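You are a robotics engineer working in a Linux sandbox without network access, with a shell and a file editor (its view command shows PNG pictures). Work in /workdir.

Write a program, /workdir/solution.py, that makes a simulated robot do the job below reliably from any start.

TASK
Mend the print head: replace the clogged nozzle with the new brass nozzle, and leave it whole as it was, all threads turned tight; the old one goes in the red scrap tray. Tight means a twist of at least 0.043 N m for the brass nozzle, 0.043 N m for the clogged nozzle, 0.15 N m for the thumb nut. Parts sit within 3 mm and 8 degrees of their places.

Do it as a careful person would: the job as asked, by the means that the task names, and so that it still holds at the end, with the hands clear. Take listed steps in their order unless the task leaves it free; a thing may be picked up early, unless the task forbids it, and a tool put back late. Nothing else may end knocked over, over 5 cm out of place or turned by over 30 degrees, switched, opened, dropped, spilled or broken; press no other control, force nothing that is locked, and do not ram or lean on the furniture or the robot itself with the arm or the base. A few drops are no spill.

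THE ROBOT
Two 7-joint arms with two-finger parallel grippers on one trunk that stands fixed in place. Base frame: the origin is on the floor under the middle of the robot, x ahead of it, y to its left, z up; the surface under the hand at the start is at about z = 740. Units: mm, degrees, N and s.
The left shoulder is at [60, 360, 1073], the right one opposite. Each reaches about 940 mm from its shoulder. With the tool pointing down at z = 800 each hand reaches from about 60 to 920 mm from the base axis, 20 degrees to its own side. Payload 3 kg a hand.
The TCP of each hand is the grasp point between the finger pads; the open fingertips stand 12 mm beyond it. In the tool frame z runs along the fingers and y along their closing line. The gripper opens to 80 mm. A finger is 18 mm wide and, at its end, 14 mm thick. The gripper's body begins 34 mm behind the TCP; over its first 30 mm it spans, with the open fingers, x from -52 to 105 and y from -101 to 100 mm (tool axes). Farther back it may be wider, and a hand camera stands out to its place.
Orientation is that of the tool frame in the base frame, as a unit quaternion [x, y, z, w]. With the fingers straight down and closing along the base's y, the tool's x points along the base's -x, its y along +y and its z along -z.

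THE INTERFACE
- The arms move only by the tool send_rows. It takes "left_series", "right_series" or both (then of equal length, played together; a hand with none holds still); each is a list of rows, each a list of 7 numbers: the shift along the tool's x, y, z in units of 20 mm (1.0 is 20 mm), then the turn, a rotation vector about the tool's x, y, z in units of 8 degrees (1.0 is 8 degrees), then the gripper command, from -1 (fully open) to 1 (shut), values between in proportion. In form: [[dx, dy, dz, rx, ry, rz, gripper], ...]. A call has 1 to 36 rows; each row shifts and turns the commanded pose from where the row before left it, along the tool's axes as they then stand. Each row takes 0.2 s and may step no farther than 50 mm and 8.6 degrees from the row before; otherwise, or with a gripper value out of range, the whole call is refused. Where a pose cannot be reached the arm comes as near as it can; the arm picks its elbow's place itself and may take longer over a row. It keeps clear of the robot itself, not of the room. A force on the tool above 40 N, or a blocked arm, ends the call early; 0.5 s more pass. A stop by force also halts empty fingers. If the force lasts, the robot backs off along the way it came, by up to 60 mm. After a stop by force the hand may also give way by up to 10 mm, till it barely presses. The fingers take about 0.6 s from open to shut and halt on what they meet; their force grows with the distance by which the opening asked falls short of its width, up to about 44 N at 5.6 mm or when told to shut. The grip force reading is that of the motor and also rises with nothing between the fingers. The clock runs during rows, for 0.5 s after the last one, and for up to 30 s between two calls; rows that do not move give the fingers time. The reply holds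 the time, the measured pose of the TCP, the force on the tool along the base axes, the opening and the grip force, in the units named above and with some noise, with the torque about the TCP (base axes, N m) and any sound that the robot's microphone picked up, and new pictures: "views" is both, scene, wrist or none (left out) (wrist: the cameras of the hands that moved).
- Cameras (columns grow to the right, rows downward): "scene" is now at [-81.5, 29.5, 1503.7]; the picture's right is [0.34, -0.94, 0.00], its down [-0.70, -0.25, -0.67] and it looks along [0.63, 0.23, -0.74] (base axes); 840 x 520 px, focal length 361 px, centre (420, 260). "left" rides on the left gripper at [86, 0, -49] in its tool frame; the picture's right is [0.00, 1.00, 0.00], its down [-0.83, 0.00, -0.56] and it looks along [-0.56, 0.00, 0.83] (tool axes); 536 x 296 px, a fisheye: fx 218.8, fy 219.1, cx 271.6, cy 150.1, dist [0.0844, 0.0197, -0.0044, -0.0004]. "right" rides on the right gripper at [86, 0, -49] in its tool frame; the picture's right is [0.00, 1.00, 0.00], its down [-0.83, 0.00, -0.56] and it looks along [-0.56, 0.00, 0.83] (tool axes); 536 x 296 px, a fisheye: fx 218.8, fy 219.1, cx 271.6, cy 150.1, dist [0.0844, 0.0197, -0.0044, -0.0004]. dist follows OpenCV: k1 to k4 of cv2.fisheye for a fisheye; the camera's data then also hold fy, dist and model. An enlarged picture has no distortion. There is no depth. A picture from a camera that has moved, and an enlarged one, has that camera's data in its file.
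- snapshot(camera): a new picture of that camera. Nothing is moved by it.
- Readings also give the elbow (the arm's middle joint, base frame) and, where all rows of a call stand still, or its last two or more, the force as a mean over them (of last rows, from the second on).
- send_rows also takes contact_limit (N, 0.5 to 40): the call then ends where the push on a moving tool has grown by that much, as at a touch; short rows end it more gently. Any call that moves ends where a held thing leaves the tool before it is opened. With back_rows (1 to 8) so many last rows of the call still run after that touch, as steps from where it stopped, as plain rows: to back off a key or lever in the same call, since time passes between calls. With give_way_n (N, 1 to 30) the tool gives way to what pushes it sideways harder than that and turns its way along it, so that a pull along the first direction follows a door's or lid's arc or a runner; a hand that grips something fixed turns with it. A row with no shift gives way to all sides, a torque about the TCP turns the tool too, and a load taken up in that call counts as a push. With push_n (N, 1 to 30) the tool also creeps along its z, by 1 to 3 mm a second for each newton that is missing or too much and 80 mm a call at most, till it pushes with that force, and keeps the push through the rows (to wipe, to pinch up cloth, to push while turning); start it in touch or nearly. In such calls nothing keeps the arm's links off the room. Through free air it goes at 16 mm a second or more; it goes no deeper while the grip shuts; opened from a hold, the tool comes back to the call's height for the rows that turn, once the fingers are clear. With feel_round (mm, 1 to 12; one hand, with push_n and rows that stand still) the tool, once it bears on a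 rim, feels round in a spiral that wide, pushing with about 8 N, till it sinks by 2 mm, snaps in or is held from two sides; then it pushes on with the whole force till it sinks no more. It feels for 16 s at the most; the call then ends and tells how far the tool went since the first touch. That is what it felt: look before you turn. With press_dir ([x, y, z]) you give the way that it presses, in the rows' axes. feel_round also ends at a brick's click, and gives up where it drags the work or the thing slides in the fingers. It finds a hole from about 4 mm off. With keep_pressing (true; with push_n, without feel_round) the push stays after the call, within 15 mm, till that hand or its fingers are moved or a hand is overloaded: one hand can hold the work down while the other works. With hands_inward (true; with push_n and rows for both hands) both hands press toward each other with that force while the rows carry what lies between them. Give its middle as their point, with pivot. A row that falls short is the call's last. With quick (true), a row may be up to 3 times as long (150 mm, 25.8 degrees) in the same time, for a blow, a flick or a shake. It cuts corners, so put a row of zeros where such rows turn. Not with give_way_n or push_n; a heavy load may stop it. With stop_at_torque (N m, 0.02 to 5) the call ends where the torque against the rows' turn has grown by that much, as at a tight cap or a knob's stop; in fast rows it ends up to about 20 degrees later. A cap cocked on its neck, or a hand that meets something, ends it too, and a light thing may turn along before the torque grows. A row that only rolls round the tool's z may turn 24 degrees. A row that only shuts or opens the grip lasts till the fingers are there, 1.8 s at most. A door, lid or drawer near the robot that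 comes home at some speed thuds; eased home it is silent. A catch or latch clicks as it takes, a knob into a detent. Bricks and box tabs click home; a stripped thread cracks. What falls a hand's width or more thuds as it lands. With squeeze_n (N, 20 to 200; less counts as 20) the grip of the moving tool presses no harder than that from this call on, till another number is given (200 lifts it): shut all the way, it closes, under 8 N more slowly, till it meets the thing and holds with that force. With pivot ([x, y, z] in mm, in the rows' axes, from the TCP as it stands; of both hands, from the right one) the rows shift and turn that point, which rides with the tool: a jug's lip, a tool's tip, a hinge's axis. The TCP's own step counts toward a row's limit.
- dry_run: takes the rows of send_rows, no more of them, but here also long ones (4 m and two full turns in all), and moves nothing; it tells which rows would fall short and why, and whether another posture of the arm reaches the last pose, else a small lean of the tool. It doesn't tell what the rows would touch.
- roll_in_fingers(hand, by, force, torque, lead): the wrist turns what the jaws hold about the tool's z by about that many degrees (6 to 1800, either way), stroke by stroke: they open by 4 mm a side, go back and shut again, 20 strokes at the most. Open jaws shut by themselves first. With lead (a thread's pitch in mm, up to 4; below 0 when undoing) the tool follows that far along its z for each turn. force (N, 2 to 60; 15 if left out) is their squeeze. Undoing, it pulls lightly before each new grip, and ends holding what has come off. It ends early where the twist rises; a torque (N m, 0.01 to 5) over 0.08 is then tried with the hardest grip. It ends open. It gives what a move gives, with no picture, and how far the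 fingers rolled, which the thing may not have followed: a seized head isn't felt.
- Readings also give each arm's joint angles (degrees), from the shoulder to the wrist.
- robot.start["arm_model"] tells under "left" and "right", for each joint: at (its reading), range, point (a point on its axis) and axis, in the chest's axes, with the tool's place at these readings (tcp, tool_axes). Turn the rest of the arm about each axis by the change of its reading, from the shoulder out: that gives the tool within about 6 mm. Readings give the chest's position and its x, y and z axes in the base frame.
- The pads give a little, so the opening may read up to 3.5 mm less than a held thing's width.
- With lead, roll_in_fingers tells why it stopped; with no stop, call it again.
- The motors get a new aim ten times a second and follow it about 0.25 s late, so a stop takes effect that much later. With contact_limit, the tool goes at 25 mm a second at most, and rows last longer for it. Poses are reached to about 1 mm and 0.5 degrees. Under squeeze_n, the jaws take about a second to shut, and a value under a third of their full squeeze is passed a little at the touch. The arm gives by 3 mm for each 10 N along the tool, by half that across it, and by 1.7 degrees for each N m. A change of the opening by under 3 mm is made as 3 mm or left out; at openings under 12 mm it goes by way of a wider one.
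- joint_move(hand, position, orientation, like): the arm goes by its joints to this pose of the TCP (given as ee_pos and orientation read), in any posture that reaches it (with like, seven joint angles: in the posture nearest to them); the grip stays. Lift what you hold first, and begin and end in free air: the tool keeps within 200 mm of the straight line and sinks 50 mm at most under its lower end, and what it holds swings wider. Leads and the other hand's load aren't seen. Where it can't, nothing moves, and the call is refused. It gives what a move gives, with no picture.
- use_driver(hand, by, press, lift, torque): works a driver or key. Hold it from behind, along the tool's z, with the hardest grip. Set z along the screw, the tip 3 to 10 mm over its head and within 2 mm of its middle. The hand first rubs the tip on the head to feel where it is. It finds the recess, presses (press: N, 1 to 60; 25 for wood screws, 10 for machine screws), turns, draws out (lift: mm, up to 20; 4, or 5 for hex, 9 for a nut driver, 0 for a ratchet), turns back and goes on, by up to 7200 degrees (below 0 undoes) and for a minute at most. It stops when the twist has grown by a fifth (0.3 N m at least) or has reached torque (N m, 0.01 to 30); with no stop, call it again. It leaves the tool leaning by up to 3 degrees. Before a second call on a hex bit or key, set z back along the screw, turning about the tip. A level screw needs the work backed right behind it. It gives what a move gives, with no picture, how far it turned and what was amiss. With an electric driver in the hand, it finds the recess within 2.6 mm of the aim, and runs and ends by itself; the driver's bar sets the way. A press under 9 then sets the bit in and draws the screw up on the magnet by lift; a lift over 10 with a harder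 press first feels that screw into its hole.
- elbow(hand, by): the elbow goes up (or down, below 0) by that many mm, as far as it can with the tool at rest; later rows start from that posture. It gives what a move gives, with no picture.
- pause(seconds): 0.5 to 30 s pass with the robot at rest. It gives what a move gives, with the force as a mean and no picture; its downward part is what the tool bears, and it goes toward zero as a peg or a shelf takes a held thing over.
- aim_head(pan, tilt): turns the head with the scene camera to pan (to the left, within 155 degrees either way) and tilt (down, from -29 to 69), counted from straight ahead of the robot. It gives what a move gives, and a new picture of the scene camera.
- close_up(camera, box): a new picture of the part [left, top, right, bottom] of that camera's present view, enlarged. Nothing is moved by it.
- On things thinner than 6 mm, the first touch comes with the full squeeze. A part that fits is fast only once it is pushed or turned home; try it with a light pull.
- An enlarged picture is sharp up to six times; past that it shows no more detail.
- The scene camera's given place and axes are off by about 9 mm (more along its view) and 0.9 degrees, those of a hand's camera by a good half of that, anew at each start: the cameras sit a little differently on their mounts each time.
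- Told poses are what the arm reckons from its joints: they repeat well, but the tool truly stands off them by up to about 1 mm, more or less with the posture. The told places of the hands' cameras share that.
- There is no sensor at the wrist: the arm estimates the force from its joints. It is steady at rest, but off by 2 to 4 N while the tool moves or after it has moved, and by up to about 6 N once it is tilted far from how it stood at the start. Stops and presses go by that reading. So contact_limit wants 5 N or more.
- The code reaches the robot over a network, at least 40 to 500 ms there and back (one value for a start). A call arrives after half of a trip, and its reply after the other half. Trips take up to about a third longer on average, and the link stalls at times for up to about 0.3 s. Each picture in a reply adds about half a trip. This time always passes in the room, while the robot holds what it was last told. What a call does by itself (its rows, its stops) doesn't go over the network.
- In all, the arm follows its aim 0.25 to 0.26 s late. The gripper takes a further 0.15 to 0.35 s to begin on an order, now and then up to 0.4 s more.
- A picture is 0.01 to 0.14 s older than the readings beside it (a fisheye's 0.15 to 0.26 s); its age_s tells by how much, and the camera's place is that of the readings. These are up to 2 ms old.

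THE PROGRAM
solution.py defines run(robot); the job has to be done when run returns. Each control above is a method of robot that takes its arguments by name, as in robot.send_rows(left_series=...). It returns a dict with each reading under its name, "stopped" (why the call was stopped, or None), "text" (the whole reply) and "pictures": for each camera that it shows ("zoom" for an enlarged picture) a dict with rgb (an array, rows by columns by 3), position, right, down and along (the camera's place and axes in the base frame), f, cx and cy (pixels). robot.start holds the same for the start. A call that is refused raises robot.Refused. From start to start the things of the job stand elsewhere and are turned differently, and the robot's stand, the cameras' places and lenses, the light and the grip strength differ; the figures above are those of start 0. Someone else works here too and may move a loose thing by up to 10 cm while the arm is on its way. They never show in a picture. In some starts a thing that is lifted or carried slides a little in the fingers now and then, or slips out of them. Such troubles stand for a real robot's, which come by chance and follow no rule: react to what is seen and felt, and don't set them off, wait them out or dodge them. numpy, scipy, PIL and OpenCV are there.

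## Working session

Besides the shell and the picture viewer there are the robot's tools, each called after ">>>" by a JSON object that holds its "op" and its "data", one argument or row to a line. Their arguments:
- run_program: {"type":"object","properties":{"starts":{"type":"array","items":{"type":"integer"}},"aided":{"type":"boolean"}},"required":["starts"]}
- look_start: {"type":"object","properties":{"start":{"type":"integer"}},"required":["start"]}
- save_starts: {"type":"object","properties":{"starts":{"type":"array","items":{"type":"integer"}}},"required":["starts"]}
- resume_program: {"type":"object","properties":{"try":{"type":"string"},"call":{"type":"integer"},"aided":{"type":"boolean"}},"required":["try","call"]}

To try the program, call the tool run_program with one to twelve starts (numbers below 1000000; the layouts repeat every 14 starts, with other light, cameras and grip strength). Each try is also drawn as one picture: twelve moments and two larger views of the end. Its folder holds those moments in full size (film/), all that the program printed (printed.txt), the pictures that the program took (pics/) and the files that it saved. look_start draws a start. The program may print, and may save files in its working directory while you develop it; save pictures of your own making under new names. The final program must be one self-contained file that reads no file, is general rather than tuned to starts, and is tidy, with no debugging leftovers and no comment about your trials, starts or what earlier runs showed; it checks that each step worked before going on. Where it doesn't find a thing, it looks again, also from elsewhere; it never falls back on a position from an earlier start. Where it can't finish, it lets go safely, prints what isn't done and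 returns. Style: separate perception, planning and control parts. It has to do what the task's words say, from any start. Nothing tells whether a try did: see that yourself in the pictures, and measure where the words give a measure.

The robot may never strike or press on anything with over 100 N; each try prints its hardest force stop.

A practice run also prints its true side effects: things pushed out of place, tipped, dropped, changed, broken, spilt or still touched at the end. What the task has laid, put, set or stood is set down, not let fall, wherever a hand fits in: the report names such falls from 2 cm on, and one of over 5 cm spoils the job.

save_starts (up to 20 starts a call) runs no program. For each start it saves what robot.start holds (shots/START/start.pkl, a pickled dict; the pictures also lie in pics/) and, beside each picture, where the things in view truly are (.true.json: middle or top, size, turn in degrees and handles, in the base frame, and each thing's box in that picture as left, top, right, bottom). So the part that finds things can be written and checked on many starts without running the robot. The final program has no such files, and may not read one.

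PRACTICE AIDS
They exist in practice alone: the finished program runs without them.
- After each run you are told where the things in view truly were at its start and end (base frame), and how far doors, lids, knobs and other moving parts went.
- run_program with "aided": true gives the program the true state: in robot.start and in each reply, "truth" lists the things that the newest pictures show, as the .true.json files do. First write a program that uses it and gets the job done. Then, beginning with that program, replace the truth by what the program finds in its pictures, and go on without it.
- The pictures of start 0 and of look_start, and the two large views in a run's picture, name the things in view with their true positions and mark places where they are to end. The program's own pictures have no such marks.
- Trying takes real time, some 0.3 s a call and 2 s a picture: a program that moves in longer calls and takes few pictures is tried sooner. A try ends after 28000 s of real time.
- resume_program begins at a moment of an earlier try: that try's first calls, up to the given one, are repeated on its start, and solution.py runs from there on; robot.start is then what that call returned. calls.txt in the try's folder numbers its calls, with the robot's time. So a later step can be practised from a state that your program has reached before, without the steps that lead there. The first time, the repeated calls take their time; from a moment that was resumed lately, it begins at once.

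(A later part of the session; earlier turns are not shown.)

```bash
cd /workdir && cat src/d_ctrl.py dev/debug.py dev/res.py dev/mkres.py dev/tr.sh
```

```text
# ======================================================================================================================
# CONTROL: one arm with its gripper and camera
# ======================================================================================================================

class Setback(Exception):
    """A step has not worked. The job takes stock and tries it again."""


class Hand:
    STRIDE, SWING = 26.0, 7.0       # the longest row in free air
    TOUCH = 6.0                     # N, what counts as a touch
    TURNS = 16                      # more than any thread has

    def __init__(self, robot, side, room):
        self.robot, self.side, self.room = robot, side, room
        self.chain = Chain(robot.start, side)
        self.read(robot.start)
        self.lens = robot.start["pictures"][side]
        self.camera = inv(self.pose) @ camera_pose(self.lens)
        self.order = self.opening           # the opening asked for
        self.mount = None                   # the camera's error, once it is known
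        self.load = self.held = None        # what the hand holds, and that thing's pose in the tool's frame

    def read(self, reply):
        self.pose = shift(*reply[f"{self.side}_ee_pos"])
        self.pose[:3, :3] = Rotation.from_quat(reply[f"{self.side}_orientation"]).as_matrix()
        self.joints = np.array(reply[f"{self.side}_joint angles"], float)
        self.opening = reply[f"{self.side}_gripper_width"]

    def send(self, steps, **options):
        """Play steps, which are poses in the tool's frame. Returns the last reply."""
        rows = [[*(at(step) / 20).tolist(), *(turn_of(step) / 8).tolist(), float(np.clip(1 - self.order / 40, -1, 1))]
                for step in steps]
        for first in range(0, len(rows), 36):
            reply = self.robot.send_rows(**{f"{self.side}_series": rows[first:first + 36]}, **options)
            self.read(reply)
            if self.load and (self.opening < 2 or "left the tool" in (reply["stopped"] or "")):
                kind, self.load = self.load, None
                raise Setback(f"the {kind.name} has slipped out of the fingers")
            if reply["stopped"]:
                break
        return reply

    def steps(self, poses, stride):
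        """The steps through poses, with a halt at each corner, which the arm would otherwise cut."""
        steps, course = [], np.zeros(3)
        for first, last in zip([self.pose, *poses], poses):
            leg = at(last) - at(first)
            if length(leg) > 3:
                if length(course) and angle_between(leg, course) > 35:
                    steps.append(np.eye(4))
                course = leg
            count = max(length(leg) / stride, length(turn_of(inv(first) @ last)) / self.SWING)
            stations = [between(first, last, share) for share in np.linspace(0, 1, 2 + int(count))]
            steps += [inv(a) @ b for a, b in zip(stations, stations[1:]) if not is_near(a, b, 0.02, 0.01)]
        return steps or [np.eye(4)]

    def follow(self, poses, stride=STRIDE):
        """Go through poses in free air."""
        stopped = self.send(self.steps(poses, stride))["stopped"]
        if stopped:
            raise Setback(f"the {self.side} arm was stopped: {stopped}")

    def settle(self, goal, within=0.7):
        """Get exactly to a pose nearby. The joints overshoot small steps, so these are made short."""
        for _ in range(4):
            if is_near(self.pose, goal, within, 0.3):
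                return
            self.follow([between(self.pose, goal, 0.65) if is_near(self.pose, goal, 2, 1) else goal], 10)
        if not is_near(self.pose, goal, 2.5, 1.5):
            raise Setback(f"the {self.side} arm has not reached its pose")

    def choose(self, options, without=(), **wishes):
        return choose(self.room, self.chain, self.joints, options, without, **wishes)

    def travel(self, option):
        """Go to the pose above an option, clear of things, and open the empty hand as the option needs."""
        if not self.load:
            self.order = option.opening
        if abs(self.joints[2]) > (28 if option.joints[1] > 0 else 5) and not is_near(self.pose, option.hover, 30, 20):
            self.read(self.robot.elbow(hand=self.side, by=300))
        balls = travel_balls(max(self.order, self.opening), self.load, self.held)
        poses = route(self.room, self.chain, self.pose, self.joints, option.hover, option.joints, balls)
        if poses:
            self.follow(poses)
        if not poses or not is_near(self.pose, option.hover, 10, 3):
            self.swing_over(option)
        self.settle(option.hover, 1.0)
        self.send([np.eye(4)] * 2)

    def swing_over(self, option):
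        """Change the arm's posture by its joints, high above the things and drawn back from them."""
        def aloft(pose):
            outward = at(pose) - self.chain.shoulder
            place = self.chain.shoulder + min(length(outward[:2]), 480) * heading(azimuth(outward))
            return put_at(pose, np.r_[place[:2], self.room.table + 300])

        def climbed(pose):
            return shift(z=max(0, self.room.table + 170 - pose[2, 3])) @ pose

        self.follow([climbed(self.pose), aloft(self.pose)])
        goal = aloft(option.hover)
        like = self.chain.solve([goal], [option.joints])[0][0]
        self.read(self.robot.joint_move(hand=self.side, position=at(goal).tolist(), like=like.tolist(),
                                        orientation=Rotation.from_matrix(goal[:3, :3]).as_quat().tolist()))
        self.follow([climbed(option.hover), option.hover])

    def rise(self, height, stride=6):
        self.follow([shift(z=height) @ self.pose], stride)

    def lower(self, goal, slack, stride=4):
        """Go to a pose below, slowly at the end, or as far as a touch allows. Returns the height left to go.

        The force reading jumps as the arm starts to move, so a touch more than slack above the goal is felt for twice."""
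        touched = np.inf
        for _ in range(8):
            left = self.pose[2, 3] - goal[2, 3]
            station, pace = (shift(z=5) @ goal, stride) if left > 6.5 else (goal, 1.2)
            stopped = self.send(self.steps([station], pace), contact_limit=self.TOUCH)["stopped"]
            left = self.pose[2, 3] - goal[2, 3]
            if stopped and (left < slack or left > touched - 1.5) or not stopped and station is goal:
                break
            touched = left if stopped else np.inf
        return left

    def push(self, force, **options):
        """Press straight down for a moment, then ease off."""
        down = (self.pose[:3, :3].T @ -UP).tolist()
        self.send([np.eye(4)] * 8, push_n=force, press_dir=down, **options)
        self.send([np.eye(4)] * 6, push_n=1, press_dir=down)

    def open(self, opening):
        self.order, self.load = opening, None
        self.send([np.eye(4)])

    def close(self, kind, pose):
        """Shut the jaws on a thing that is at the given pose."""
        self.order = 0
        self.send([np.eye(4)], squeeze_n=kind.squeeze)
        if self.opening < 2:
            raise Setback(f"the jaws have missed the {kind.name}")
        self.take(kind, pose)

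    def take(self, kind, pose):
        held = inv(self.pose) @ pose
        self.load, self.held = kind, shift(y=-moved(held, kind.middle)[1]) @ held
        self.room.places.pop(kind, None)

    def roll(self, way, place, **options):
        """Turn what is between the jaws along its thread by one turn, in (1) or out (-1). Returns why that stopped, if it did.

        The wrist is first wound back and centred over the place, so that the strokes need no swing of the elbow."""
        angle = self.chain.roll_to_start(self.joints, way)
        count = int(abs(angle) / 15)
        if count:
            self.send([np.eye(4)] + [turn(z=15 * np.sign(angle))] * count)
        self.settle(pointing(place, azimuth(self.pose[:3, 0])), 1.0)
        reply = self.robot.roll_in_fingers(hand=self.side, by=360 * way, lead=PITCH * way, force=26, **options)
        self.read(reply)
        return reply["stopped"] or ""

    def unscrew(self, place):
        """Undo the part between the open jaws. Returns whether it has come off, and is in the jaws."""
        for _ in range(self.TURNS):
            stopped = self.roll(-1, place)
            if stopped:
                return "come off" in stopped and "still held" in stopped
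        return False

    def tighten(self, place, torque):
        """Screw in the part between the open jaws. Returns whether it has stood the torque, twice in a row."""
        stood = False
        for _ in range(self.TURNS):
            stopped = self.roll(1, place, torque=torque)
            if stopped and (stood or "rose to the torque" not in stopped):
                return "rose to the torque" in stopped
            stood = bool(stopped)
        return False

    def nip_up(self):
        """Twist a small tight part till the fingers slip on it, since a new grip may have eased it by a few degrees."""
        opening, self.order = self.order, 0
        self.send([np.eye(4)], squeeze_n=30)
        self.send([turn(z=3)] * 10 + [np.eye(4)] * 2)
        self.open(opening)

    def look(self, point, zoom):
        box = zoom_box(self.lens, moved(inv(self.pose @ self.camera), point), zoom)
        picture = self.robot.close_up(camera=self.side, box=box)["pictures"]["zoom"]
        return View(picture, self.pose, self.opening, np.zeros(6) if self.mount is None else self.mount)

    def look_at(self, kind, point):
        """A view of a point, enlarged to suit the thing that is expected there."""
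        distance = length(point - at(self.pose @ self.camera))
        return self.look(point, float(np.clip(2.5 * distance / (90 + 1.9 * kind.radius), 1.5, 6)))

    def check_load(self):
        """See how the held thing sits in the fingers. Returns whether it is known well enough to be fitted."""
        view = self.look_at(self.load, moved(self.pose @ self.held, self.load.middle))
        self.held, firm = in_hand(view, self.load, self.held)
        return firm


# ---------------- development wrapper (not part of the final program) ----------------
import pickle, time, traceback, functools
np.set_printoptions(precision=1, suppress=True, linewidth=200)
_LOG = open('trace.txt', 'w'); _S = dict(n=0, t=0.0, depth=0, truth={}); _REC = []
def _log(*a):
    print(f"{_S['n']:4d} {_S['t']:6.1f} " + ' ' * _S['depth'] + ' '.join(str(x) for x in a), file=_LOG, flush=True)
def _fmt(v):
    if isinstance(v, Kind): return v.name.split()[0] if 'noz' in v.name else v.name.split()[-1]
    if isinstance(v, Hand): return v.side
    if isinstance(v, View): return f'pic{getattr(v, "n", 0)}'
    if isinstance(v, Option): return f'<c{v.cost:.1f} {_tool(v.pose)} w{v.opening:.0f} q{None if v.joints is None else v.joints.round().astype(int).tolist()}>'.replace(', ', ',')
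    if isinstance(v, np.ndarray) and v.shape == (4, 4): return f'{at(v)}z{(v[:3, 2] * 100).round().astype(int)}y{azimuth(v[:3, 0]):.0f}'
    if isinstance(v, np.ndarray): return str(v) if v.size < 10 else '[..]'
    if isinstance(v, (float, np.floating)): return f'{v:.2f}'
    if isinstance(v, (list, tuple)): return '(' + ' '.join(_fmt(x) for x in v[:4]) + ')' if not (len(v) and isinstance(v[0], np.ndarray) and v[0].ndim == 2 and v[0].shape[1] == 3) else '..'
    if callable(v): return getattr(v, '__name__', '.')
    return str(v)
def _tool(T):
    side = azimuth(T[:3, 1]) + 90
    return f"{at(T)} s{(side + 180) % 360 - 180:.0f} l{np.degrees(np.arctan2(T[:3, 2] @ heading(side), -T[2, 2])):.0f}"
class _Robot:
    def __init__(s, r): s.r = r; s.start = r.start; s.Refused = r.Refused
    def __getattr__(s, name):
        def call(**k):
            try: r = getattr(s.r, name)(**k)
            except s.r.Refused as e:
                _log('REFUSED', name, e); raise
            _S['n'] += 1; _S['t'] = r.get('time', _S['t'])
            for t in r.get('truth', ()):
                if 'centre' in t: _S['truth'][t['name']] = (t, _S['n'])
            side = k.get('hand') or ('left' if 'left_series' in k else 'right' if 'right_series' in k else None)
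            if side:
                rows = k.get(side + '_series', ()); T = shift(*r[side + '_ee_pos']); T[:3, :3] = Rotation.from_quat(r[side + '_orientation']).as_matrix()
                known = ('left', 'right', 'chest', 'head', 'time', 'stops so far', 'text', 'pictures', 'truth')
                extra = {a: b for a, b in r.items() if not a.startswith(known) and b is not None}
                _log('.', name[:4], side[0], len(rows), {a: (b if not isinstance(b, list) else '..') for a, b in k.items() if 'series' not in a and a != 'hand'} or '', _tool(T), 'w', r[side + '_gripper_width'], 'F', np.array(r[side + '_contact_force']),
                     np.round(r[side + '_joint angles']).astype(int) if len(rows) > 12 or not rows else '', (str(extra.get('stopped', '')).split('):')[-1][:60] + ' ' + str({a: b for a, b in extra.items() if not a.startswith('stopped')})[:120]) if extra else '')
            return r
        return call
def _wrap(owner, name, pre=False, rec=False):
    f = owner[name] if isinstance(owner, dict) else getattr(owner, name)
    @functools.wraps(f)
    def g(*a, **k):
        args = ' '.join(_fmt(x) for x in a if not isinstance(x, (Job, Room)) and not (isinstance(x, list) and x and isinstance(x[0], Option)))
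        if pre: _log('>', name, args)
        _S['depth'] += 1; t0 = time.process_time()
        try: r = f(*a, **k)
        except Exception as e:
            _S['depth'] -= 1; _log('!', name, repr(e)[:200]); raise
        _S['depth'] -= 1
        if not pre or r is not None: _log('=', name, '' if pre else args, '->', _fmt(r), f'{time.process_time() - t0:.1f}s' if time.process_time() - t0 > 1 and not pre else '')
        if rec and isinstance(a[0], View):
            _REC.append(dict(f=name, n=a[0].n, tool=a[0].tool, opening=a[0].opening, mount=a[0].m, kind=getattr(a[1], 'name', None) if len(a) > 1 else None,
                             arg=[x for x in a[2:] if isinstance(x, (np.ndarray, float))], res=r if name != 'search' else r[:3]))
            t = _S['truth'].get(_REC[-1]['kind'])
            if t and t[1] == _S['n']:
                _REC[-1]['truth'] = t[0]
                pose = a[0].tool @ r[0] if name == 'in_hand' else r[0][1] if name == 'search' and r else None
                _log('   truth', t[0]['centre'], 'yaw', t[0]['yaw'], 'tilt', t[0]['tilt'], '' if pose is None else f'mine {moved(pose, (a[1].corners.min(0) + a[1].corners.max(0)) / 2)} tilt {angle_between(pose[:3, 2], UP):.1f}', f"intool {moved(inv(a[0].tool), t[0]['centre'])}" if name == 'in_hand' else '')
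        return r
    owner.__setitem__(name, g) if isinstance(owner, dict) else setattr(owner, name, g)
_vinit = View.__init__
def _vi(s, picture, tool=None, opening=None, mount=np.zeros(6)):
    _vinit(s, picture, tool, opening, mount); s.n = _S['n'] + 1; s.m = mount
< truncated lines 270-316 >
...Z7o4/bg3nXZb0Bwjt91gM7fAdrzRdtyhkHnFluwzBMWFYs43qq2w/KLNUnvs/510fNC/9XvFBN1m2OcdUt8f0j711rUlqUFfrTKP3fh1s62nCIoVGt/UvAfNh9I8ybjvRdI9G/Q7fzzwxoK46z3Y7PWeZO9l2+uM6fuhNpH6SsqhKLeqMRfNE9uj8g+m40bXmtduvcXcffjd5vyVD4TGYje/YDMH0XZeku38hLaeV4yKCcWeb1Qs8MeDlm4jeHNf+h5q/ELjmprvoHlQmh+pedMaY4j7XiTZ20m/C4oH3lgQtYe8zTVhklyjweY6Y/p+qC2kPpJyJ8qpaqxFY7CvTrrI/HnLy83MOVeZEcNuNANK/my6X3t/aJ/NHYewWatgO385yTzGtp5XtIkLxZpvDIoHLZlL8I+RaTxT8xw0/0nzIjVfWv1l9ZvVf477XtjuAanfhcUDbywIu35k3LXj4q4lE7ZHdVQfU20g9Y2UM1EuVWMsGnvVnAzN1dK80Y2r/miWbHydeeCOW81FR90Tmtt15yvYrGm0XeeUZL3DhpBXjIoLxZxvfMyXQ3DjQUuNOfjn0mh+g+Y9aT6k5klr/YTmJKnfrP6z/7oSQd8Lm72i9buoeOCNBet/nuHXmLW95pzN9Ry93w+1fdQnUq5EOVSNrWjMVXMxNEdLczfvn3yx+e1WV5gxf73aHDjipsgxYHdMx2aek+166CRjoBtCXjFMsecbZ1RvlG43BMWDlpibEDTnVvMgNT9a6ybUT1Z/Wf1m9Z/Vj/ZffyroexHXbtfv4uKB7efr7ye6ZTuo3WF73Wfv90NtHvWFlCNR7lRjKhpr1RwMzc3SnE3N5dYc7+88+Tvz4bjZZm736yPnirlzP2zmQ9vOkUw6V2pDyCuGKeZ8Y/mTXdL5xEm+OQkttS900NoczYvWegmto9IaBvWX1W9W/1n9aPWn/depDPpeRLXb3bZ6LvHA/xn780dh7Y6gI6yPqbaO+kDKjShnqrEUjbFq7oXmZGmupuZwa23Hwy/82lx68iVm/NZXxs4pd+eI2qybsl1LkXRO9YaQVwxTzPnGjbbvnB5fUD7RP3exJa4fEbaGV+un1D9WP1n9ZfWb1X9WP1r9afWr/dezDvpe2Fx3Ll/9TX/ZTvKdDOpjqo2jvo9yIsqVagxFY6uac6G5WJqjqbnbWtOhtV5aE6Y1IJ8472fc2jN3vYjN+mrbNZdJ115tKHnFMMWab3z65I7p8UaNLyif2NLXmQrb60P/r7WO6ierv6x+s/rP6kerP61+tfrX6mfHfS9srk/bHHvsKPbYfif93w+1Y9S/Ud5D+VCNk2j8VHMtNAdLczM1Z1trObTGS2s/tVb0D877Odkpy3Fr1P37SkTtw2K7N0M2a7Q3lLximGLMN9YvaJ+ef6DxRo0vKJ/YktejDNsTTPFB/1Y/Wf1l9ZvVf1Y/Wv1p9avVv1Y/W/1tm+9F2PhBc+6xk/TaIbp9JpbUpvMeyodqnETjp5pXoflWmoep+dlau6E1XVrrqXXgej9Vlm32sgnafyrss7HdwymbvVw2lLximGLMNw7ZpV1K85E0/0DjjRpfUD6xpa5bHbV3qOKEfq/+svrN6j+rH63+tPrV6l+rn63+tvrdSb4X/hiR7895bVskab4y95hgs148aJ/KsM/Gdq/HbPZ825DyimGKMd+o+Ymaj6T5Bxpv1PiC8olB48f53osxas8xfc/0ndTf1W9W/1n9aPWn1a9W/1r9bPW31e9W/7sYvhfuZ5z0+fMRE7LdazZqP7iouBEXO2z2ht1Q8ophijHfqPnKmp+o+Uiaf6DxRo0vKJ8YNH6czz2bo/Yc0/dJ3zd9N3U79Z/Vj1Z/Wv1q9a/Vz1Z/W/1u9b/VDy/092Ld/knLxYRc9pqN2g/O9toRUfEiag/5DSmvGKbY8o1av6D5ypqfqPlImn+g8UaNLyifGDR+nK9rO8TtOabvlb53+o7q9ioLKhMqGyojKisqMyo7KkMqS0lye839OSe9fbYxIde9ZqP2g7O9xlS2e89uaHnFMMWUb9R6Jq1f0HxlzU/UfCTNP9B4o8YXlE8MGj/Oxz4GNnuOtbZ2QrZyiQm5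7jUbtR+c7bUoc9l7dkPKK4Yppnyj1jdqPZPWL2i+suYnaj6S5h9ovDFozXK+9jGw3XOsNeUTspHLWGQ+9pqN2g/O9prVuew9u6HlFcMUS75R6521vlHrmbR+QfOVNT9R85Gi1iznYx8D2z3H2no7wf9dsJ2zlK+9ZqP2g4uKG3GxI8nesxtSXjFMseQbtf+B1jtrfaPWM2n9gu2a5XzsYxC355jbLm1t+QRb2c5tzudes1H7wUXFjbjYkWTv2Q0trximGPKN2g9F+x9ovbPWN2o9U5I1y7nuYxC155i3nmmLMcGmXghbA5XPvWaj9oOLihtxsSPJ3rMbYl4xTKHzjdofSfuhaP8DrXfW+saka5Zz2ccgbM+xoHqmLcUEfzxIslY66j3PZq/ZqP3gouJGXOyw3XtW3+MNMa8YptD5Ru2Xpv2RtB+K9j/QemfNRU+6ZjnbfQzC9hwLqmfaWkwIyifF7akSFg9y2Ws2aj+4qLgRFzts9p51v8cbal4xTCHzjdo/UfulaU271rBqzZrWqGSzZjmbfQyC9hzTY4TVM20hJsTVA1F7r0XFg2z3mo3aDy4qbsTFjri9Z71xYUPNK4YpZL5Re2Fp7xvtdaG17VrLqrVr2a5ZzmYfA395iKtn2kJM8I8z+ONBUNvQJgZns9ds0GETN+JiR1Q70B8XNuS8YphC5Ru1R572xNIeONrzQmvctaZVa9iyXbOcdB8Dfz0ZV8+0lZgQNj8pLP7bxuCke81G7QcXFTfiYkdUO9D/+jb0vGKYQuQbtXem9srT3ljaC0d7X2itu9a25rJmOck+Bv64YFPPtNaYYDs/yV+PJo3BSfaajdoPLipuxMWOsHagv35TnNvQ84phCpFv1J662kNTe+ZpjyztiaM9MLTmXWtcc1mzbLOPgT8u2O5x3lrnLAXF/bD5Sd7PN5sYbLvXbNBhEzfiYkdYOzBoTIW8YrhC5Bu1t6720tTeedorS3vjaC8MrX3Pdc1y3D4G/rgQV894x+yzfd5CSrquQfEglxic23nmFjvC2oFBcy/IK4YrRL5Re25rj13tqak99LRnlvbI0Z4Yzb1m2f964/Y4987tS9o+ablPMVw2a53yFYOb7/VE7z0bVL/552iSV4zW0vlG7cWvvbe116721tReeto7S3vlaG+Mxc28ZjmsvvHHRX8b22bvtWz2N2lOQTEhbt5ia13nEVa/BfWVyCvGa8l8Y3P1G5KUxah6JiwXZ7v3WrG2E+LqTnd9Q2ueq2WbUyWvGK8l842F6jfYvAdh7ewlTrlIEo+K5fvkviabutNdB9maY4LY9JfIK9ppqXxjIfsNNq8/LCa0lja0l20byLtfQluPCeQV7bVUvrG1xoSkz11M36ukuca2HBPIKybTUvnG1th3aE1lI3iOADFBr4W8YnItkW9s7rkJ/iP4NSbLMdrEo2L5PiV9bd6+Q2veby7utZJXzE5L5Rubaw6jf4wxbE5j0rHIuHjkfa5Cf4bixnb/fJ64HGNrHId0BdVn3tdKXjF7LZFvbI61Dv61T3FrH/I1Z8ld/1NM3y1vGzrutbljkW2530BeMTctlW/M55rIoDXScWskFyeY2xwWj3SfYiwr/vIR9drcOUutdb6SKyomkFfMXUvkG/O1d0LYXipxeynYroFSLAqKR81df+aSowgrH2HrghR323I7gbxifrREvjHXPZai9lyL23PJdk8OxSJvPMrH/GqbQ9/XsLxp3PPEjaME7bXWlmMCecX8aIl8Yy57McbtzRq3N2OSvbvyvebCdm1wUD4k7nlsxxq8sby171Ud9ZrJK+ZXS+Qbs9mz2WYP97g9nL23jdvjM2k/O67+121t9hAJyofEPY/tWiDvvgltISYEjTmQV8y/lsg3Jr22g+21XuKu9ZBkL/Ak8yRs6v+gPRyC8h5BedO457FdM+yue9L72lZigr/fQF6xebREvtH2GlBJrgkXd00o22uGJJknEVSvR+0JFLcnqT8fYvM8YXsORV3XpbVfHzMsJpBXbD7NnW+0uVZk0mvHxl070vbaYrbzJMLGOcLGPfx7QgblPbz5ENvnidqbMOi6Lm3h+phhMYE+Q/NpiXxj1DWls7nGfNw1pne1vAapzTyJqGtLxO0xHHWNE28+xPZ54vYw9o41KO619n6DBMUE8orNr7nzjYoLig+KE964oBii/ILyjhqP0Dil5i9oXpPmO2oetNZHqL7zXn88KE54y7/Ntcpt5knEXYMq7loE/nyHN+/hzYfYPo/NtQ7c67q0lWvmBsUE2gjNryXyjYoN3rigvyu/oLyjxiM0Tqn5C5rXpPmOmget9RFaN6X1lPqOu0dQnPCWf+9tdV89hh5Lj6nH1nPEzZOwuVZl3DWLoq6Z6s2H2D6P7TWRFKvbckwgr9gy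WiLf6MYF/U75BeUdNR6hcUrNX9C8Js131DxorY/Quimtp9Q6a+2/4B5BccJb/r231X31GHosPaYeO26ehO01rcPGPdxxz6hrq3vzIbbPk+TaiW01JpBXbFktMb/RzS8o76jxCI1Tav6C5jVpvqPmQWt9hNZNaT2l1llr/wXn3NYcQXHCW/69t9V99Rh6LD2mHjtqnoTteKjNNZD9+Q5v3sObD7F9niTXWG4LMSFovhJ9hpbV3PlG7cPkPTROqfkLmtek+Y6aB631EVo3pfWUWmet/Re0L4v2a3KPoDjhLf/e2+q+egw9lh5Tjx02TyLJeGhY/e+/hnXQobyHNx9i+zxR46o6d29sLsT+Nfnmr6PoMxRGc+YbtS9b3KF1U1pPqXXW2n9B+7Jovybt4+YeQXHCW/69t9V99Rh6LD1m2DyJpOOhYfW/d9zTn+/w5j28+RDb54kaV9W56zW4fbh8718TdTT3d9HtN9BnKIzmyjdqj0bbQ3u36dDP2q9J+7hpf0f3CIoT3vLvva3uq8fQHi/a0yFonkQ246Fh9b933NOf7/DmPbz5ENvniRpX1bnrNei15Hv/mqjDNoa4361svodum7VY2zMbgubIN3rLadyhcuyPA7b3U/mPizn5GA8Nq/+9457+fIc37+HNh9g+T9i4qs5Z567XoNeSz/1rog7bGOKW4ai97KLWdui86DMUXj7zjf76PO5QfR/UDoi7j7+NYHNkOx4aVv97xz39+Q5v3sObD7F9nrBxVZ2zzl2vId/710QdNjHEGzfCrlG9Nl6Er+2gjVB4+cw3+vv9cYfyAkH5grj7+HMJ2R4246Fh9b933NP23G2fJ2hcVecadP752r8m6rCJId644e5lZ7NvnndtB22E4pGPfGNYXRl1+OtR2/v4xxzydYSNc0Sdg+19/PeNuk/S15iP/WuiDpsY4o0bUf0T/7557toO8orFJR/5xri61aa/bXsf/9yEQh62bYvmPv9c96+JOmxiiDduRPVP/PvmMX+5eIX1IWzyjXH9b9u8vO19/HMYC3nY5iBa4vxz2b8m6rCJId64EdU/8e6bxxqn4rc4y3xjXJ7edvze9j7+tQ6FPGzHKlry/PM1XzNub5uwuBHVP/HupUYbofhlk2+MG8uPG+e3mQ8QtyaykIftnIZCnn+28zXj9rYJixtR/RP2ZG99kuQb4+b72cwHtJk3GLd3QiEP27mPxXT+Sc/ZJoZ440ZY/4RrPbZOSfKNtvWM7bpB2/v491gq5JG0zi2280/6OsLO33t/f//EOx7Knuytk22+0bY/aru/gO19/HsxFvJI2jcvtvNP+jqSnn/QvCnyiq1TXL7RNmcdtw9Bkvy3d2+BXONRvo6kOfxiO/+kryPp+avu4FqPbUNcvtF2bDtuv6Ik4+Rh13Yo5JF0rL/Yzj/p68jm/Mkrth1h+Ubb+W82+xommU8Xdg2oQh5J5wQW2/knfR3ZnD95xbYjLN9oO0/eZv/jJPPuw64VWcgj6dqBYjv/pK8j2/Onz9B2+PsQ/rmquRxB10myuU8+41KuR9I1hsV2/klfR7bnT16xbfH2IWzX3NscYddTjLtP3DXZWvJIuhdBsZ1/0teRy/nTRmg7Fgese8/HEX3d5ehrKeYzNuVyJN2zqNjOP+nryOX8aSO0LYsT7t1ncyjOJN0XsDliU65HktdQjOef5HXkev60ERDF/Z5lc59iO1r7+du+jpZ8rwAAAAAAAAAAAAAAAAAAAAAAAAAAAAAAAAAAAAAAAAAAAAAAAAAAAAAAAAAAAAAAAAAAAAAAAAAAAAAAAAAAAAAAAAAAAAAAAAAAAAAAAAAAAAAAAAAAAAAAAAAAAAAAAAAAAAAAAAAAAAAAAAAAAAAAAAAAAAAAAAAAAAAAAAAAAAAAAAAAAABgQ3TptO9mfmiobRhZV9+pqmLi6MkNZzT0ru84vnJMbeanSdWTKxuqtqzqMbhkekNVz5kNRzb0HtxucMfBHWc0VG03K3XWIddM3mvQ7e83vvPSgWfvsPnbjV/2v+fa++97q3GMLJheNu2YldUP/WxRY33J7LILbl1auv3bz+yweswLjelnnnRSWcXoGy750dFLSkvm/XDIEWfuXLro+Nldjtz/o8b+ssWssujX8EmpTr6+87jqsRNrJwecaJfp6dPc79lnpKQs/f+b/KQs/fD9/5E5zeuPaHqavcquuNzxvaOb/j6wLP3wXaonVU4cO/GEhvKy/d5P38N5i6orRjcMre9YVTl+dOQbdMD1L2256NHnSr/qufXn31myvHTYd9+4e68+/RpLeg3Y9ckVN5UOPvv2qfp990tqLnVu17j3g9vcdspXBzeWdJ1dd9WEvzTW7HzIQ5vWlTcue2iXVxoO3bLxd1u8WLt69YrGs9od+Ejl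XmV2b1CnCdV1E2sDzrNz5v3pO2W/rXbeYo+OZbcevk3tR3/rOve0g0b/9pjdeswdNmH+u+1++2Tpdp/d/PYVo/7cOOa/e07rdtH8xqbvTM3YE6rS35SqKVHvwe1TUgu+cc752bsvqD105C8bj3/0Zz/41xPPPZw+xatqy9zfH3PMEV2Wrl5Rmvn3pNL0ez3t5Lnu7d3f3/rmpgNX6PH0afa5yOo9qJoW/u1If+qXb5751CcPnpv5tmwyN/38749q+jZ0afr3kWXp/x/TOf3tqJpeXvbTzBNVzRhaNXNo1W+H1tXVqfR0mVxbPWlSZfp7Ult5Sm3DsW+0LympHTuhcv9effv07aZiNqKycoRTyPbvdfw+++7bp9/uvfr33avPwN179eu779599hqeuU11zdjKibUVtWOrJzo3dO7q/F3/6dv0n6abjap2bjSqdsSY6ppRle4NfbeZUjN2cu2I2uqak+rCbnJCzVjnrGtGTBk7urZq/177rTlV/cF98DW/TBe9XhUTTxhfqVfRv89+u/faY+8+++7ea68+ezvnuVd//dy3z1679xrQTy9wQJ9+TU9UOX5k9RTnPv36DdAZ9N+nf/qV9R+4d5/9hndLf7fWvj0D9hqoe++xV9+BfQbo/dmvf58B7q0i36A9nP/27efeNOZNytwo+l3K3CbobVr7l7XvU7+m3/reqH599TIG6D97p9+ovvv16Z8+Wf16H71f/fbRN6DpfXDfK+dr4Xw99ujff6/Mm6VvzfBuo6oqJ9f2ct6psU3vgfM4/dKP1i/9Xeqv887cqOKU9PMf32/Ne9N3r8wL2z39StP/dN+9pt81vXrnt8OHd6uqrBjda1LFxN171Y4dX6tz2ktnvnc/5/NocL7pzve7odwtfPUbe77lDcMbepeXndNVpevZ8rKa5elyVF524bz0byrrN/N/3dP3cB+rvPSTph/W/Mb9obL+O+sXgXXvHHCfzdcrErF3+c76RaRhTQCo/y9fOfG8D5uvV1oy70b3TDApn/udZ5relg6ZcFNe9otlmd+UPpWOT1eUlw2tb7pNz8y9Kus9JSnzeMObTrns5M2afrh0fvrxKus38RapzK3PvTHzgHPHuU964fKmR958vaIV92E0Hj5yyAuf3vRtZf0WAWUt/q1dv+zF3meLgLLo+Tw28xfIhvLSv2TeTPfp1v9Ednbfiq2bPpqyzd33//gtMn9qfMe9zeE/afpE+rifyMaeApt5wMrXm97k2rnuR/Krpht3X7fgpm/f2HSGa38ou/CxptfrKcO6rW6+5nNo3G3AkqXbpvZY+/ak/+z+dr3PqzL4zXVvV+mc3bpFPfNqersn9aNnmkptp9qaOudtd/6abjNOrHACQH3XMRUTe42uG1XbUN95lPMNqsl8mGUznmt6Dw47q+mH8yc1vbiOk8ee2nSr490//tj9Ovd1P/IOUyumNJTPPSZzC8Ub58wGl9R3G1Ndre/NpBGnZh7j/L7uE8zJ3FWVctVz9ZuMrKmYPLnXxOpTTx3vNG5fSN/4vF823bi3+4QzD8/cq2ph+ga7ub9f84M5q+kGL5XPLc/8XPXy4J9XvZK+/cyu7uNcts6zb1RbVTdhZK+JdbXuU695R45d845ctc5T7+8+45of+pWsfepj1jx1SdNTn+++lvM/WOepu9dUju41eVRNxaRetTUVUxvqOzjvVua9mj6n6S4nlbmnXbbOOaz5QH7qeeqfzk3/HPLwTS8v4KFPWeehf+G+qmPc5xiw/nN4Xt7MXu7jPNf08irrN6qomTBiQvXoyvG+Hkz7iqavbfdTF5ffvuVpTpxdOn27OUcsc+Ks8+9TFx/qnMCHmW906bOTrnm524EnOXH2/AP1oyfOdqpxQkSlW+bmjnZPtemHdFmae+xc95Oc6/lt4G3LerqvujL2tnPL3N+O+aXnt+Pc92F40yM4ZzlJ0cw9y7Kh7nOc3PQAJU0qbf48aM2fr2wKdpNvz7wb6T8Pa6qdyk7epOmH2m0yFU36z9PcMDH5vKaHGdfZc++YP69tI3zW9NzHZQKt8yI7Vpwydk30c0/ZUwt94nkRpXd23umNPbe+qrx0xcdfp/4z7GJfcLx38z+8XffFqvLGk2f+d/tNfvxAeeOKd3e+/f1+X2X+/Ne7/vP4hGHfOPf++83Pzj733fLS8bd27bfLh1PTf25c+uqZI++7/Yzy0vsXvNrDeYDy0jc/GzKux3b/23TvPZcd8+Lfb3Hu/fzQ/3l2nxvLG7fOxOJ1I2/p1r4I7bzGzpPHjx2difGzMpzAVztqkr8F1fTulGb+36njN6qtrh4/wls/NIY3moLr8+CzdH+79v2tXKcD+K9M3dn780cvGLarU3ceoWJ2pFN3zkn/5ESQHpnatHGxWwAP/0n61k7d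eWL6N5VVK4u7fFWt8pesudElK+TPP3u/qc13ctN7UjZ5tufLX/lS059rH3ELSVfPvc/u2PTgEzZq+vOJ/T0FL+bP597c9ODjdnUbNVc1vbxxnduVlISWq1JvuWp88tzTDttx4CPOd7v2wXHTvnrNV64e/MfPp8+85M3y0kvPVgHcxrndU8vnf/PdezP3fu7XKecPO5eXLv/wlIWrPruvvPScTg+2u2binpl7L3N+7HPnY+WlC06ed8/AYzcrb1zkKVeNz83f9Rezt9nIuffidAhfU4Iyfz5+0RHfW9BlRHnj/ut9Y8f9V+YVumVq3OaZf3sbwu7bsnPTncZtsfZdafSXkfLSpmfLPLW/JK85h9gzq6ur7zpp7KjauppKfxKu65rW4foZjA7OP7rNSvVMZzDunJbJVHxWk8ljzbook79qKqXh967Y6+i+u92UyiTlSj4p3SO17dIlA/bP5I46jq6eEvXUmx078J55J39UmnmQ/qU///wvi85ftbgp8VQxvnriCRH3dm/95ANzftP5k0NKmx4tnWCqbzfGacufeFymvd5+1CnOvyZ95f5rqvOvkX9Lv+D69mP0rxNHZf7VcbTTgwhKymWes9cvBs/rcuCV95be2bhs9gG7N5TuOfGadg92qmlsetmNbspMrYn6LmPGTq6qnOq0aDtVnFA5YrLTg3gi86Wt71Bzwsj1n2ZI73ZDerYf3GFmQ1WX+vZ1/RpmnZf5S4eq0UOHDj1stSP9n8ElzvPMMmWpLiUAAAAAAAAAAAAAAAAAAAAAAAAAAAAAAAAAAAAAAAAAAAAAAAAAAAAAAAAAAAAAAAAAAAAAAAAAAAAAAAAAAAAAAAAAAAAAAAAAAAAAAAAAAAAAAAAAAAAAAAAAAAAAAAAAAAAAAAAAAAAAAAAAAAAAAAAAAAAAAAAAAAAAAAAAAAAAAAAAAAAAAAAAAAAAAAAAAAAAAAAAAAAAAAAAAAAAAAAAAAAAAAAAAAAAAAAAAAAAAAAAAAAAAAAAAAAAAAAAAAAAAAAAAAAAAAAAAAAAAAAAAAAAAAAAAAAAAAAAAAAAAAAAAAAAAAAAAAAAAAAAAAAAAAAAAAAAAAAAAAAAAAAAAAAAAAAAAAAAAAAAAAAAAAAAAAAAAAAAAAAAAAAAAAAAAAAAAAAAAAAAAAAAAAAAAAAAAAAAAAAAAAAAAAAAAAAAAAAAAAAAAAAAAAAAAAAAAAAAAAAAAAAAAAAAAAAAAAAAAAAAAAAAAAAAAAAAAAAAAAAAAAAAAAAAAAAAAAAAAAAAAAAAAAAAAAAAAAAAAAAAAAAAAAAAAAAAAAAAAAAAAAAAAAAAAAAAAAAAAAAAAAAAAAAAAAAAAAAAAAAAAAAAAAAAAAAAAAAAAAAAAAAAAAAAAAAAAAAAAAAAAAAAAAAAAAAAAAAAAAAAAAAAAAAAAAAAAAAAAAAAAAAAAAAAAAAAAAAAAAAAAAAAAAAAAAAAAAAAAAAAAAAAAAAAAAAAAAAAAAAAAAAAAAAAAAAAAAAAAAAAAAAAAAAAAAAAAAAAAAAAAAAAAAAAAAAAAAAAAAAAAAAAAAAAAAAAAAAAAAAAAAAAAAAAAAAAAAAAAAAAAAAAAAAAAAAAAAAAAAAAAAAAAAAAAAAAAAAAAAAAAAAAAAAAAAAAAAAAAAAAAAAAAAAAAAAAAAAAAAAA0FZd+ly7zA8NtQ0j6+o71Yw9oaq24YyG3vVdJ1VPHls7tnpiQ9WWVT0Gl0xvqOo5s+HIht6D2w3u4Pyj26xUzysud3x+Vln6ETYbN3eM3H5RmR7Mfazwe188/8xDG88Y0pg5gU9K90htu3TJgP1L0/fuOLp6StRT/2D7leOPOeOj0m9v+vSFISPLSq/Z8S/fzly5OHPnThXjqyeeEHFv99aZpzystOnRGnXvccc5b0l52YnH6cVdUd9+1CkN5WWTvnL/NdX518i/9Zf69mP0rxNHZf7VcfTYyUGvt2PmSXv9YvC8LgdeeW/pnY3LZh+we0PpnhOvafdgp5rGptfdmDn1CdWjK8c31HcZM3ZyVeXUygbnxZxQOWJyQ3npEx+esnDVZ/eNO8E5v/WeZUjvdkN6th/cYWbDuInO32eZslSXwnylAAAAAAAAAAAAAAAAAAAAAAAAAAAAAAAAAAAAAAAAAAAAAAAAAAAAAAAAAAAAAAAAAAAAAAAAAAAAAAAAAAAAAAAAAAAAAAAAAAAAAAAAAAAAAAAAAAAAAAAAAAAAAAAAAAAAAAAAAAAAAAAAAAAAAAAAAAAAAAAAAAAAAAAAAAAAAAAAAAAAAAAAAAAAAAAAAAAAAAAAAAAAAAAAAAAAAAAAAAAAAAAAAAAAAAAAAAAAAAAAAAAAAAAAAAAAAAAAAAAAAAAAAAAAAAAAAAAAAAAAAAAA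AAAAAAAAAAAAAAAAAAAAAAAAAAAAAAAAAAAAAAAAAAAAAAAAAAAAAAAAAAAAAAAAAAAAAAAAAAAAAAAAAAAAAAAAAAAAAAAAAAAAAAAAAAAAAAAAAAAAAAAAAAAAAAAAAAAAAAAAAAAAAAAAAAAAAAAAAAAAAAAAAAAAAAAAAAAAAAAAAAAAAAAAAAAAAAAAAAAAAAAAAAAAAAAAAAAAAAAAAAAAAAAAAAAAAAAAAAAAAAAAAAAAAAAAAAAAAAAAAAAAAAAAAAAAAAAAAAAAAAAAAAAAAAAAAAAAAAAAAAAAAAAAAAAAAAAAAAAAAAAAAAAAAAAAAAAAAAAAAAAAAAAAAAAAAAAAAAAAAAAAAAAAAAAAAAAAAAAAAAAAAAAAAAAAAAAAAAAAAAAAAAAAAAAAAAAAAAAAAAAAAAAAAAAAAAAAAAAAAAAAAAAAAAAAAAAAAAAAAAAAAAAAAAAAAAAAAAAAAAAAAAAAAAAAAAAAAAAAAAAAAAAAAAAAAAAAAAAAAAAAAAAAAAAAAAAAAAAAAAAAAAAAAAAAAAAAAAAAAAAAAAAAAAAAAAAAAAAAAAAAAAAAAAAAAAAAAAAAAAAAAAAAAAAAAAAAAAAAAAAAAAAAAAAAAAAAAAAAAKAFXNqt6YeG2oaRdXV1Mxr6/D9BWiGF")))
    now, robot.start = robot.start, st
    job = Job(robot); room = job.room; K = {k.name: k for k in (NEW_NOZZLE, OLD_NOZZLE, NUT, SOCK, DUCT, TRAY, HOLDER, LEAFLET, HEAD)}
    room.table = d['table']; room.places = {K[a]: b for a, b in d['places'].items()}; room.map = TableMap.__new__(TableMap); vars(room.map).update(d['map'])
    for h in job.hands:
        x = d['hands'][h.side]; h.read(now); h.mount = x['mount']; h.load = K.get(x['load']); h.held = x['held']; h.order = 0 if h.load else h.opening
    job.hands.sort(key=lambda h: list(d['hands']).index(h.side)); job.busy = min(job.hands, key=lambda h: length(at(h.pose) - at(room.places[HEAD])))
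    job.find(NEW_NOZZLE); job.insist(partial(job.put_on, NEW_NOZZLE))
"""mkres.py run dumpfile 'code' -> dev/res.py: resume harness"""
import sys,pickle,base64,zlib,numpy as np
run,dump,code=sys.argv[1:4]; s=int(run.split('start')[1])
d=pickle.load(open(f'/workdir/runs/{run}/{dump}','rb')); st=pickle.load(open(f'/workdir/runs/{run}/start.pkl','rb'))
import json
st['pictures']={}
for side in ('left','right'):
    p=json.load(open(f'/workdir/runs/{run}/pics/000_{side}.json')); p={k:np.array(v) if isinstance(v,list) else v for k,v in p.items()}; p['rgb']=np.zeros((296,536,3),'uint8'); st['pictures'][side]=p
blob=base64.b64encode(zlib.compress(pickle.dumps((d,st)))).decode()
open('/workdir/dev/res.py','w').write(f'''
def _run(robot):
    import base64, zlib
    d, st = pickle.loads(zlib.decompress(base64.b64decode("{blob}")))
    now, robot.start = robot.start, st
    job = Job(robot); room = job.room; K = {{k.name: k for k in (NEW_NOZZLE, OLD_NOZZLE, NUT, SOCK, DUCT, TRAY, HOLDER, LEAFLET, HEAD)}}
    room.table = d['table']; room.places = {{K[a]: b for a, b in d['places'].items()}}; room.map = TableMap.__new__(TableMap); vars(room.map).update(d['map'])
    for h in job.hands:
        x = d['hands'][h.side]; h.read(now); h.mount = x['mount']; h.load = K.get(x['load']); h.held = x['held']; h.order = 0 if h.load else h.opening
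    job.hands.sort(key=lambda h: list(d['hands']).index(h.side)); job.busy = min(job.hands, key=lambda h: length(at(h.pose) - at(room.places[HEAD])))
    {code}
''')
#!/bin/bash
# tr.sh run from to [a]: compact trace
f=/workdir/runs/$1/trace.txt
if [ "$4" = a ]; then g='^$'; else g=' \. send\|= choose\|> locate\|   truth'; fi
awk -v a=$2 -v b=$3 '$1>=a && $1<=b' $f | grep -v "$g" | sed -E "s/^ *([0-9]+) +[0-9.]+/\1/; s/\{'contact_limit': 6.0\}/CL/; s/the force on the tool changed by as much as was asked.*/TOUCH/; s/\[ +/[/g; s/([0-9.]) +([-0-9])/\1 \2/g; s/ +$//; s/ +\]/]/g; s/is_about \.\. 2//" | cut -c1-${W:-170}
```

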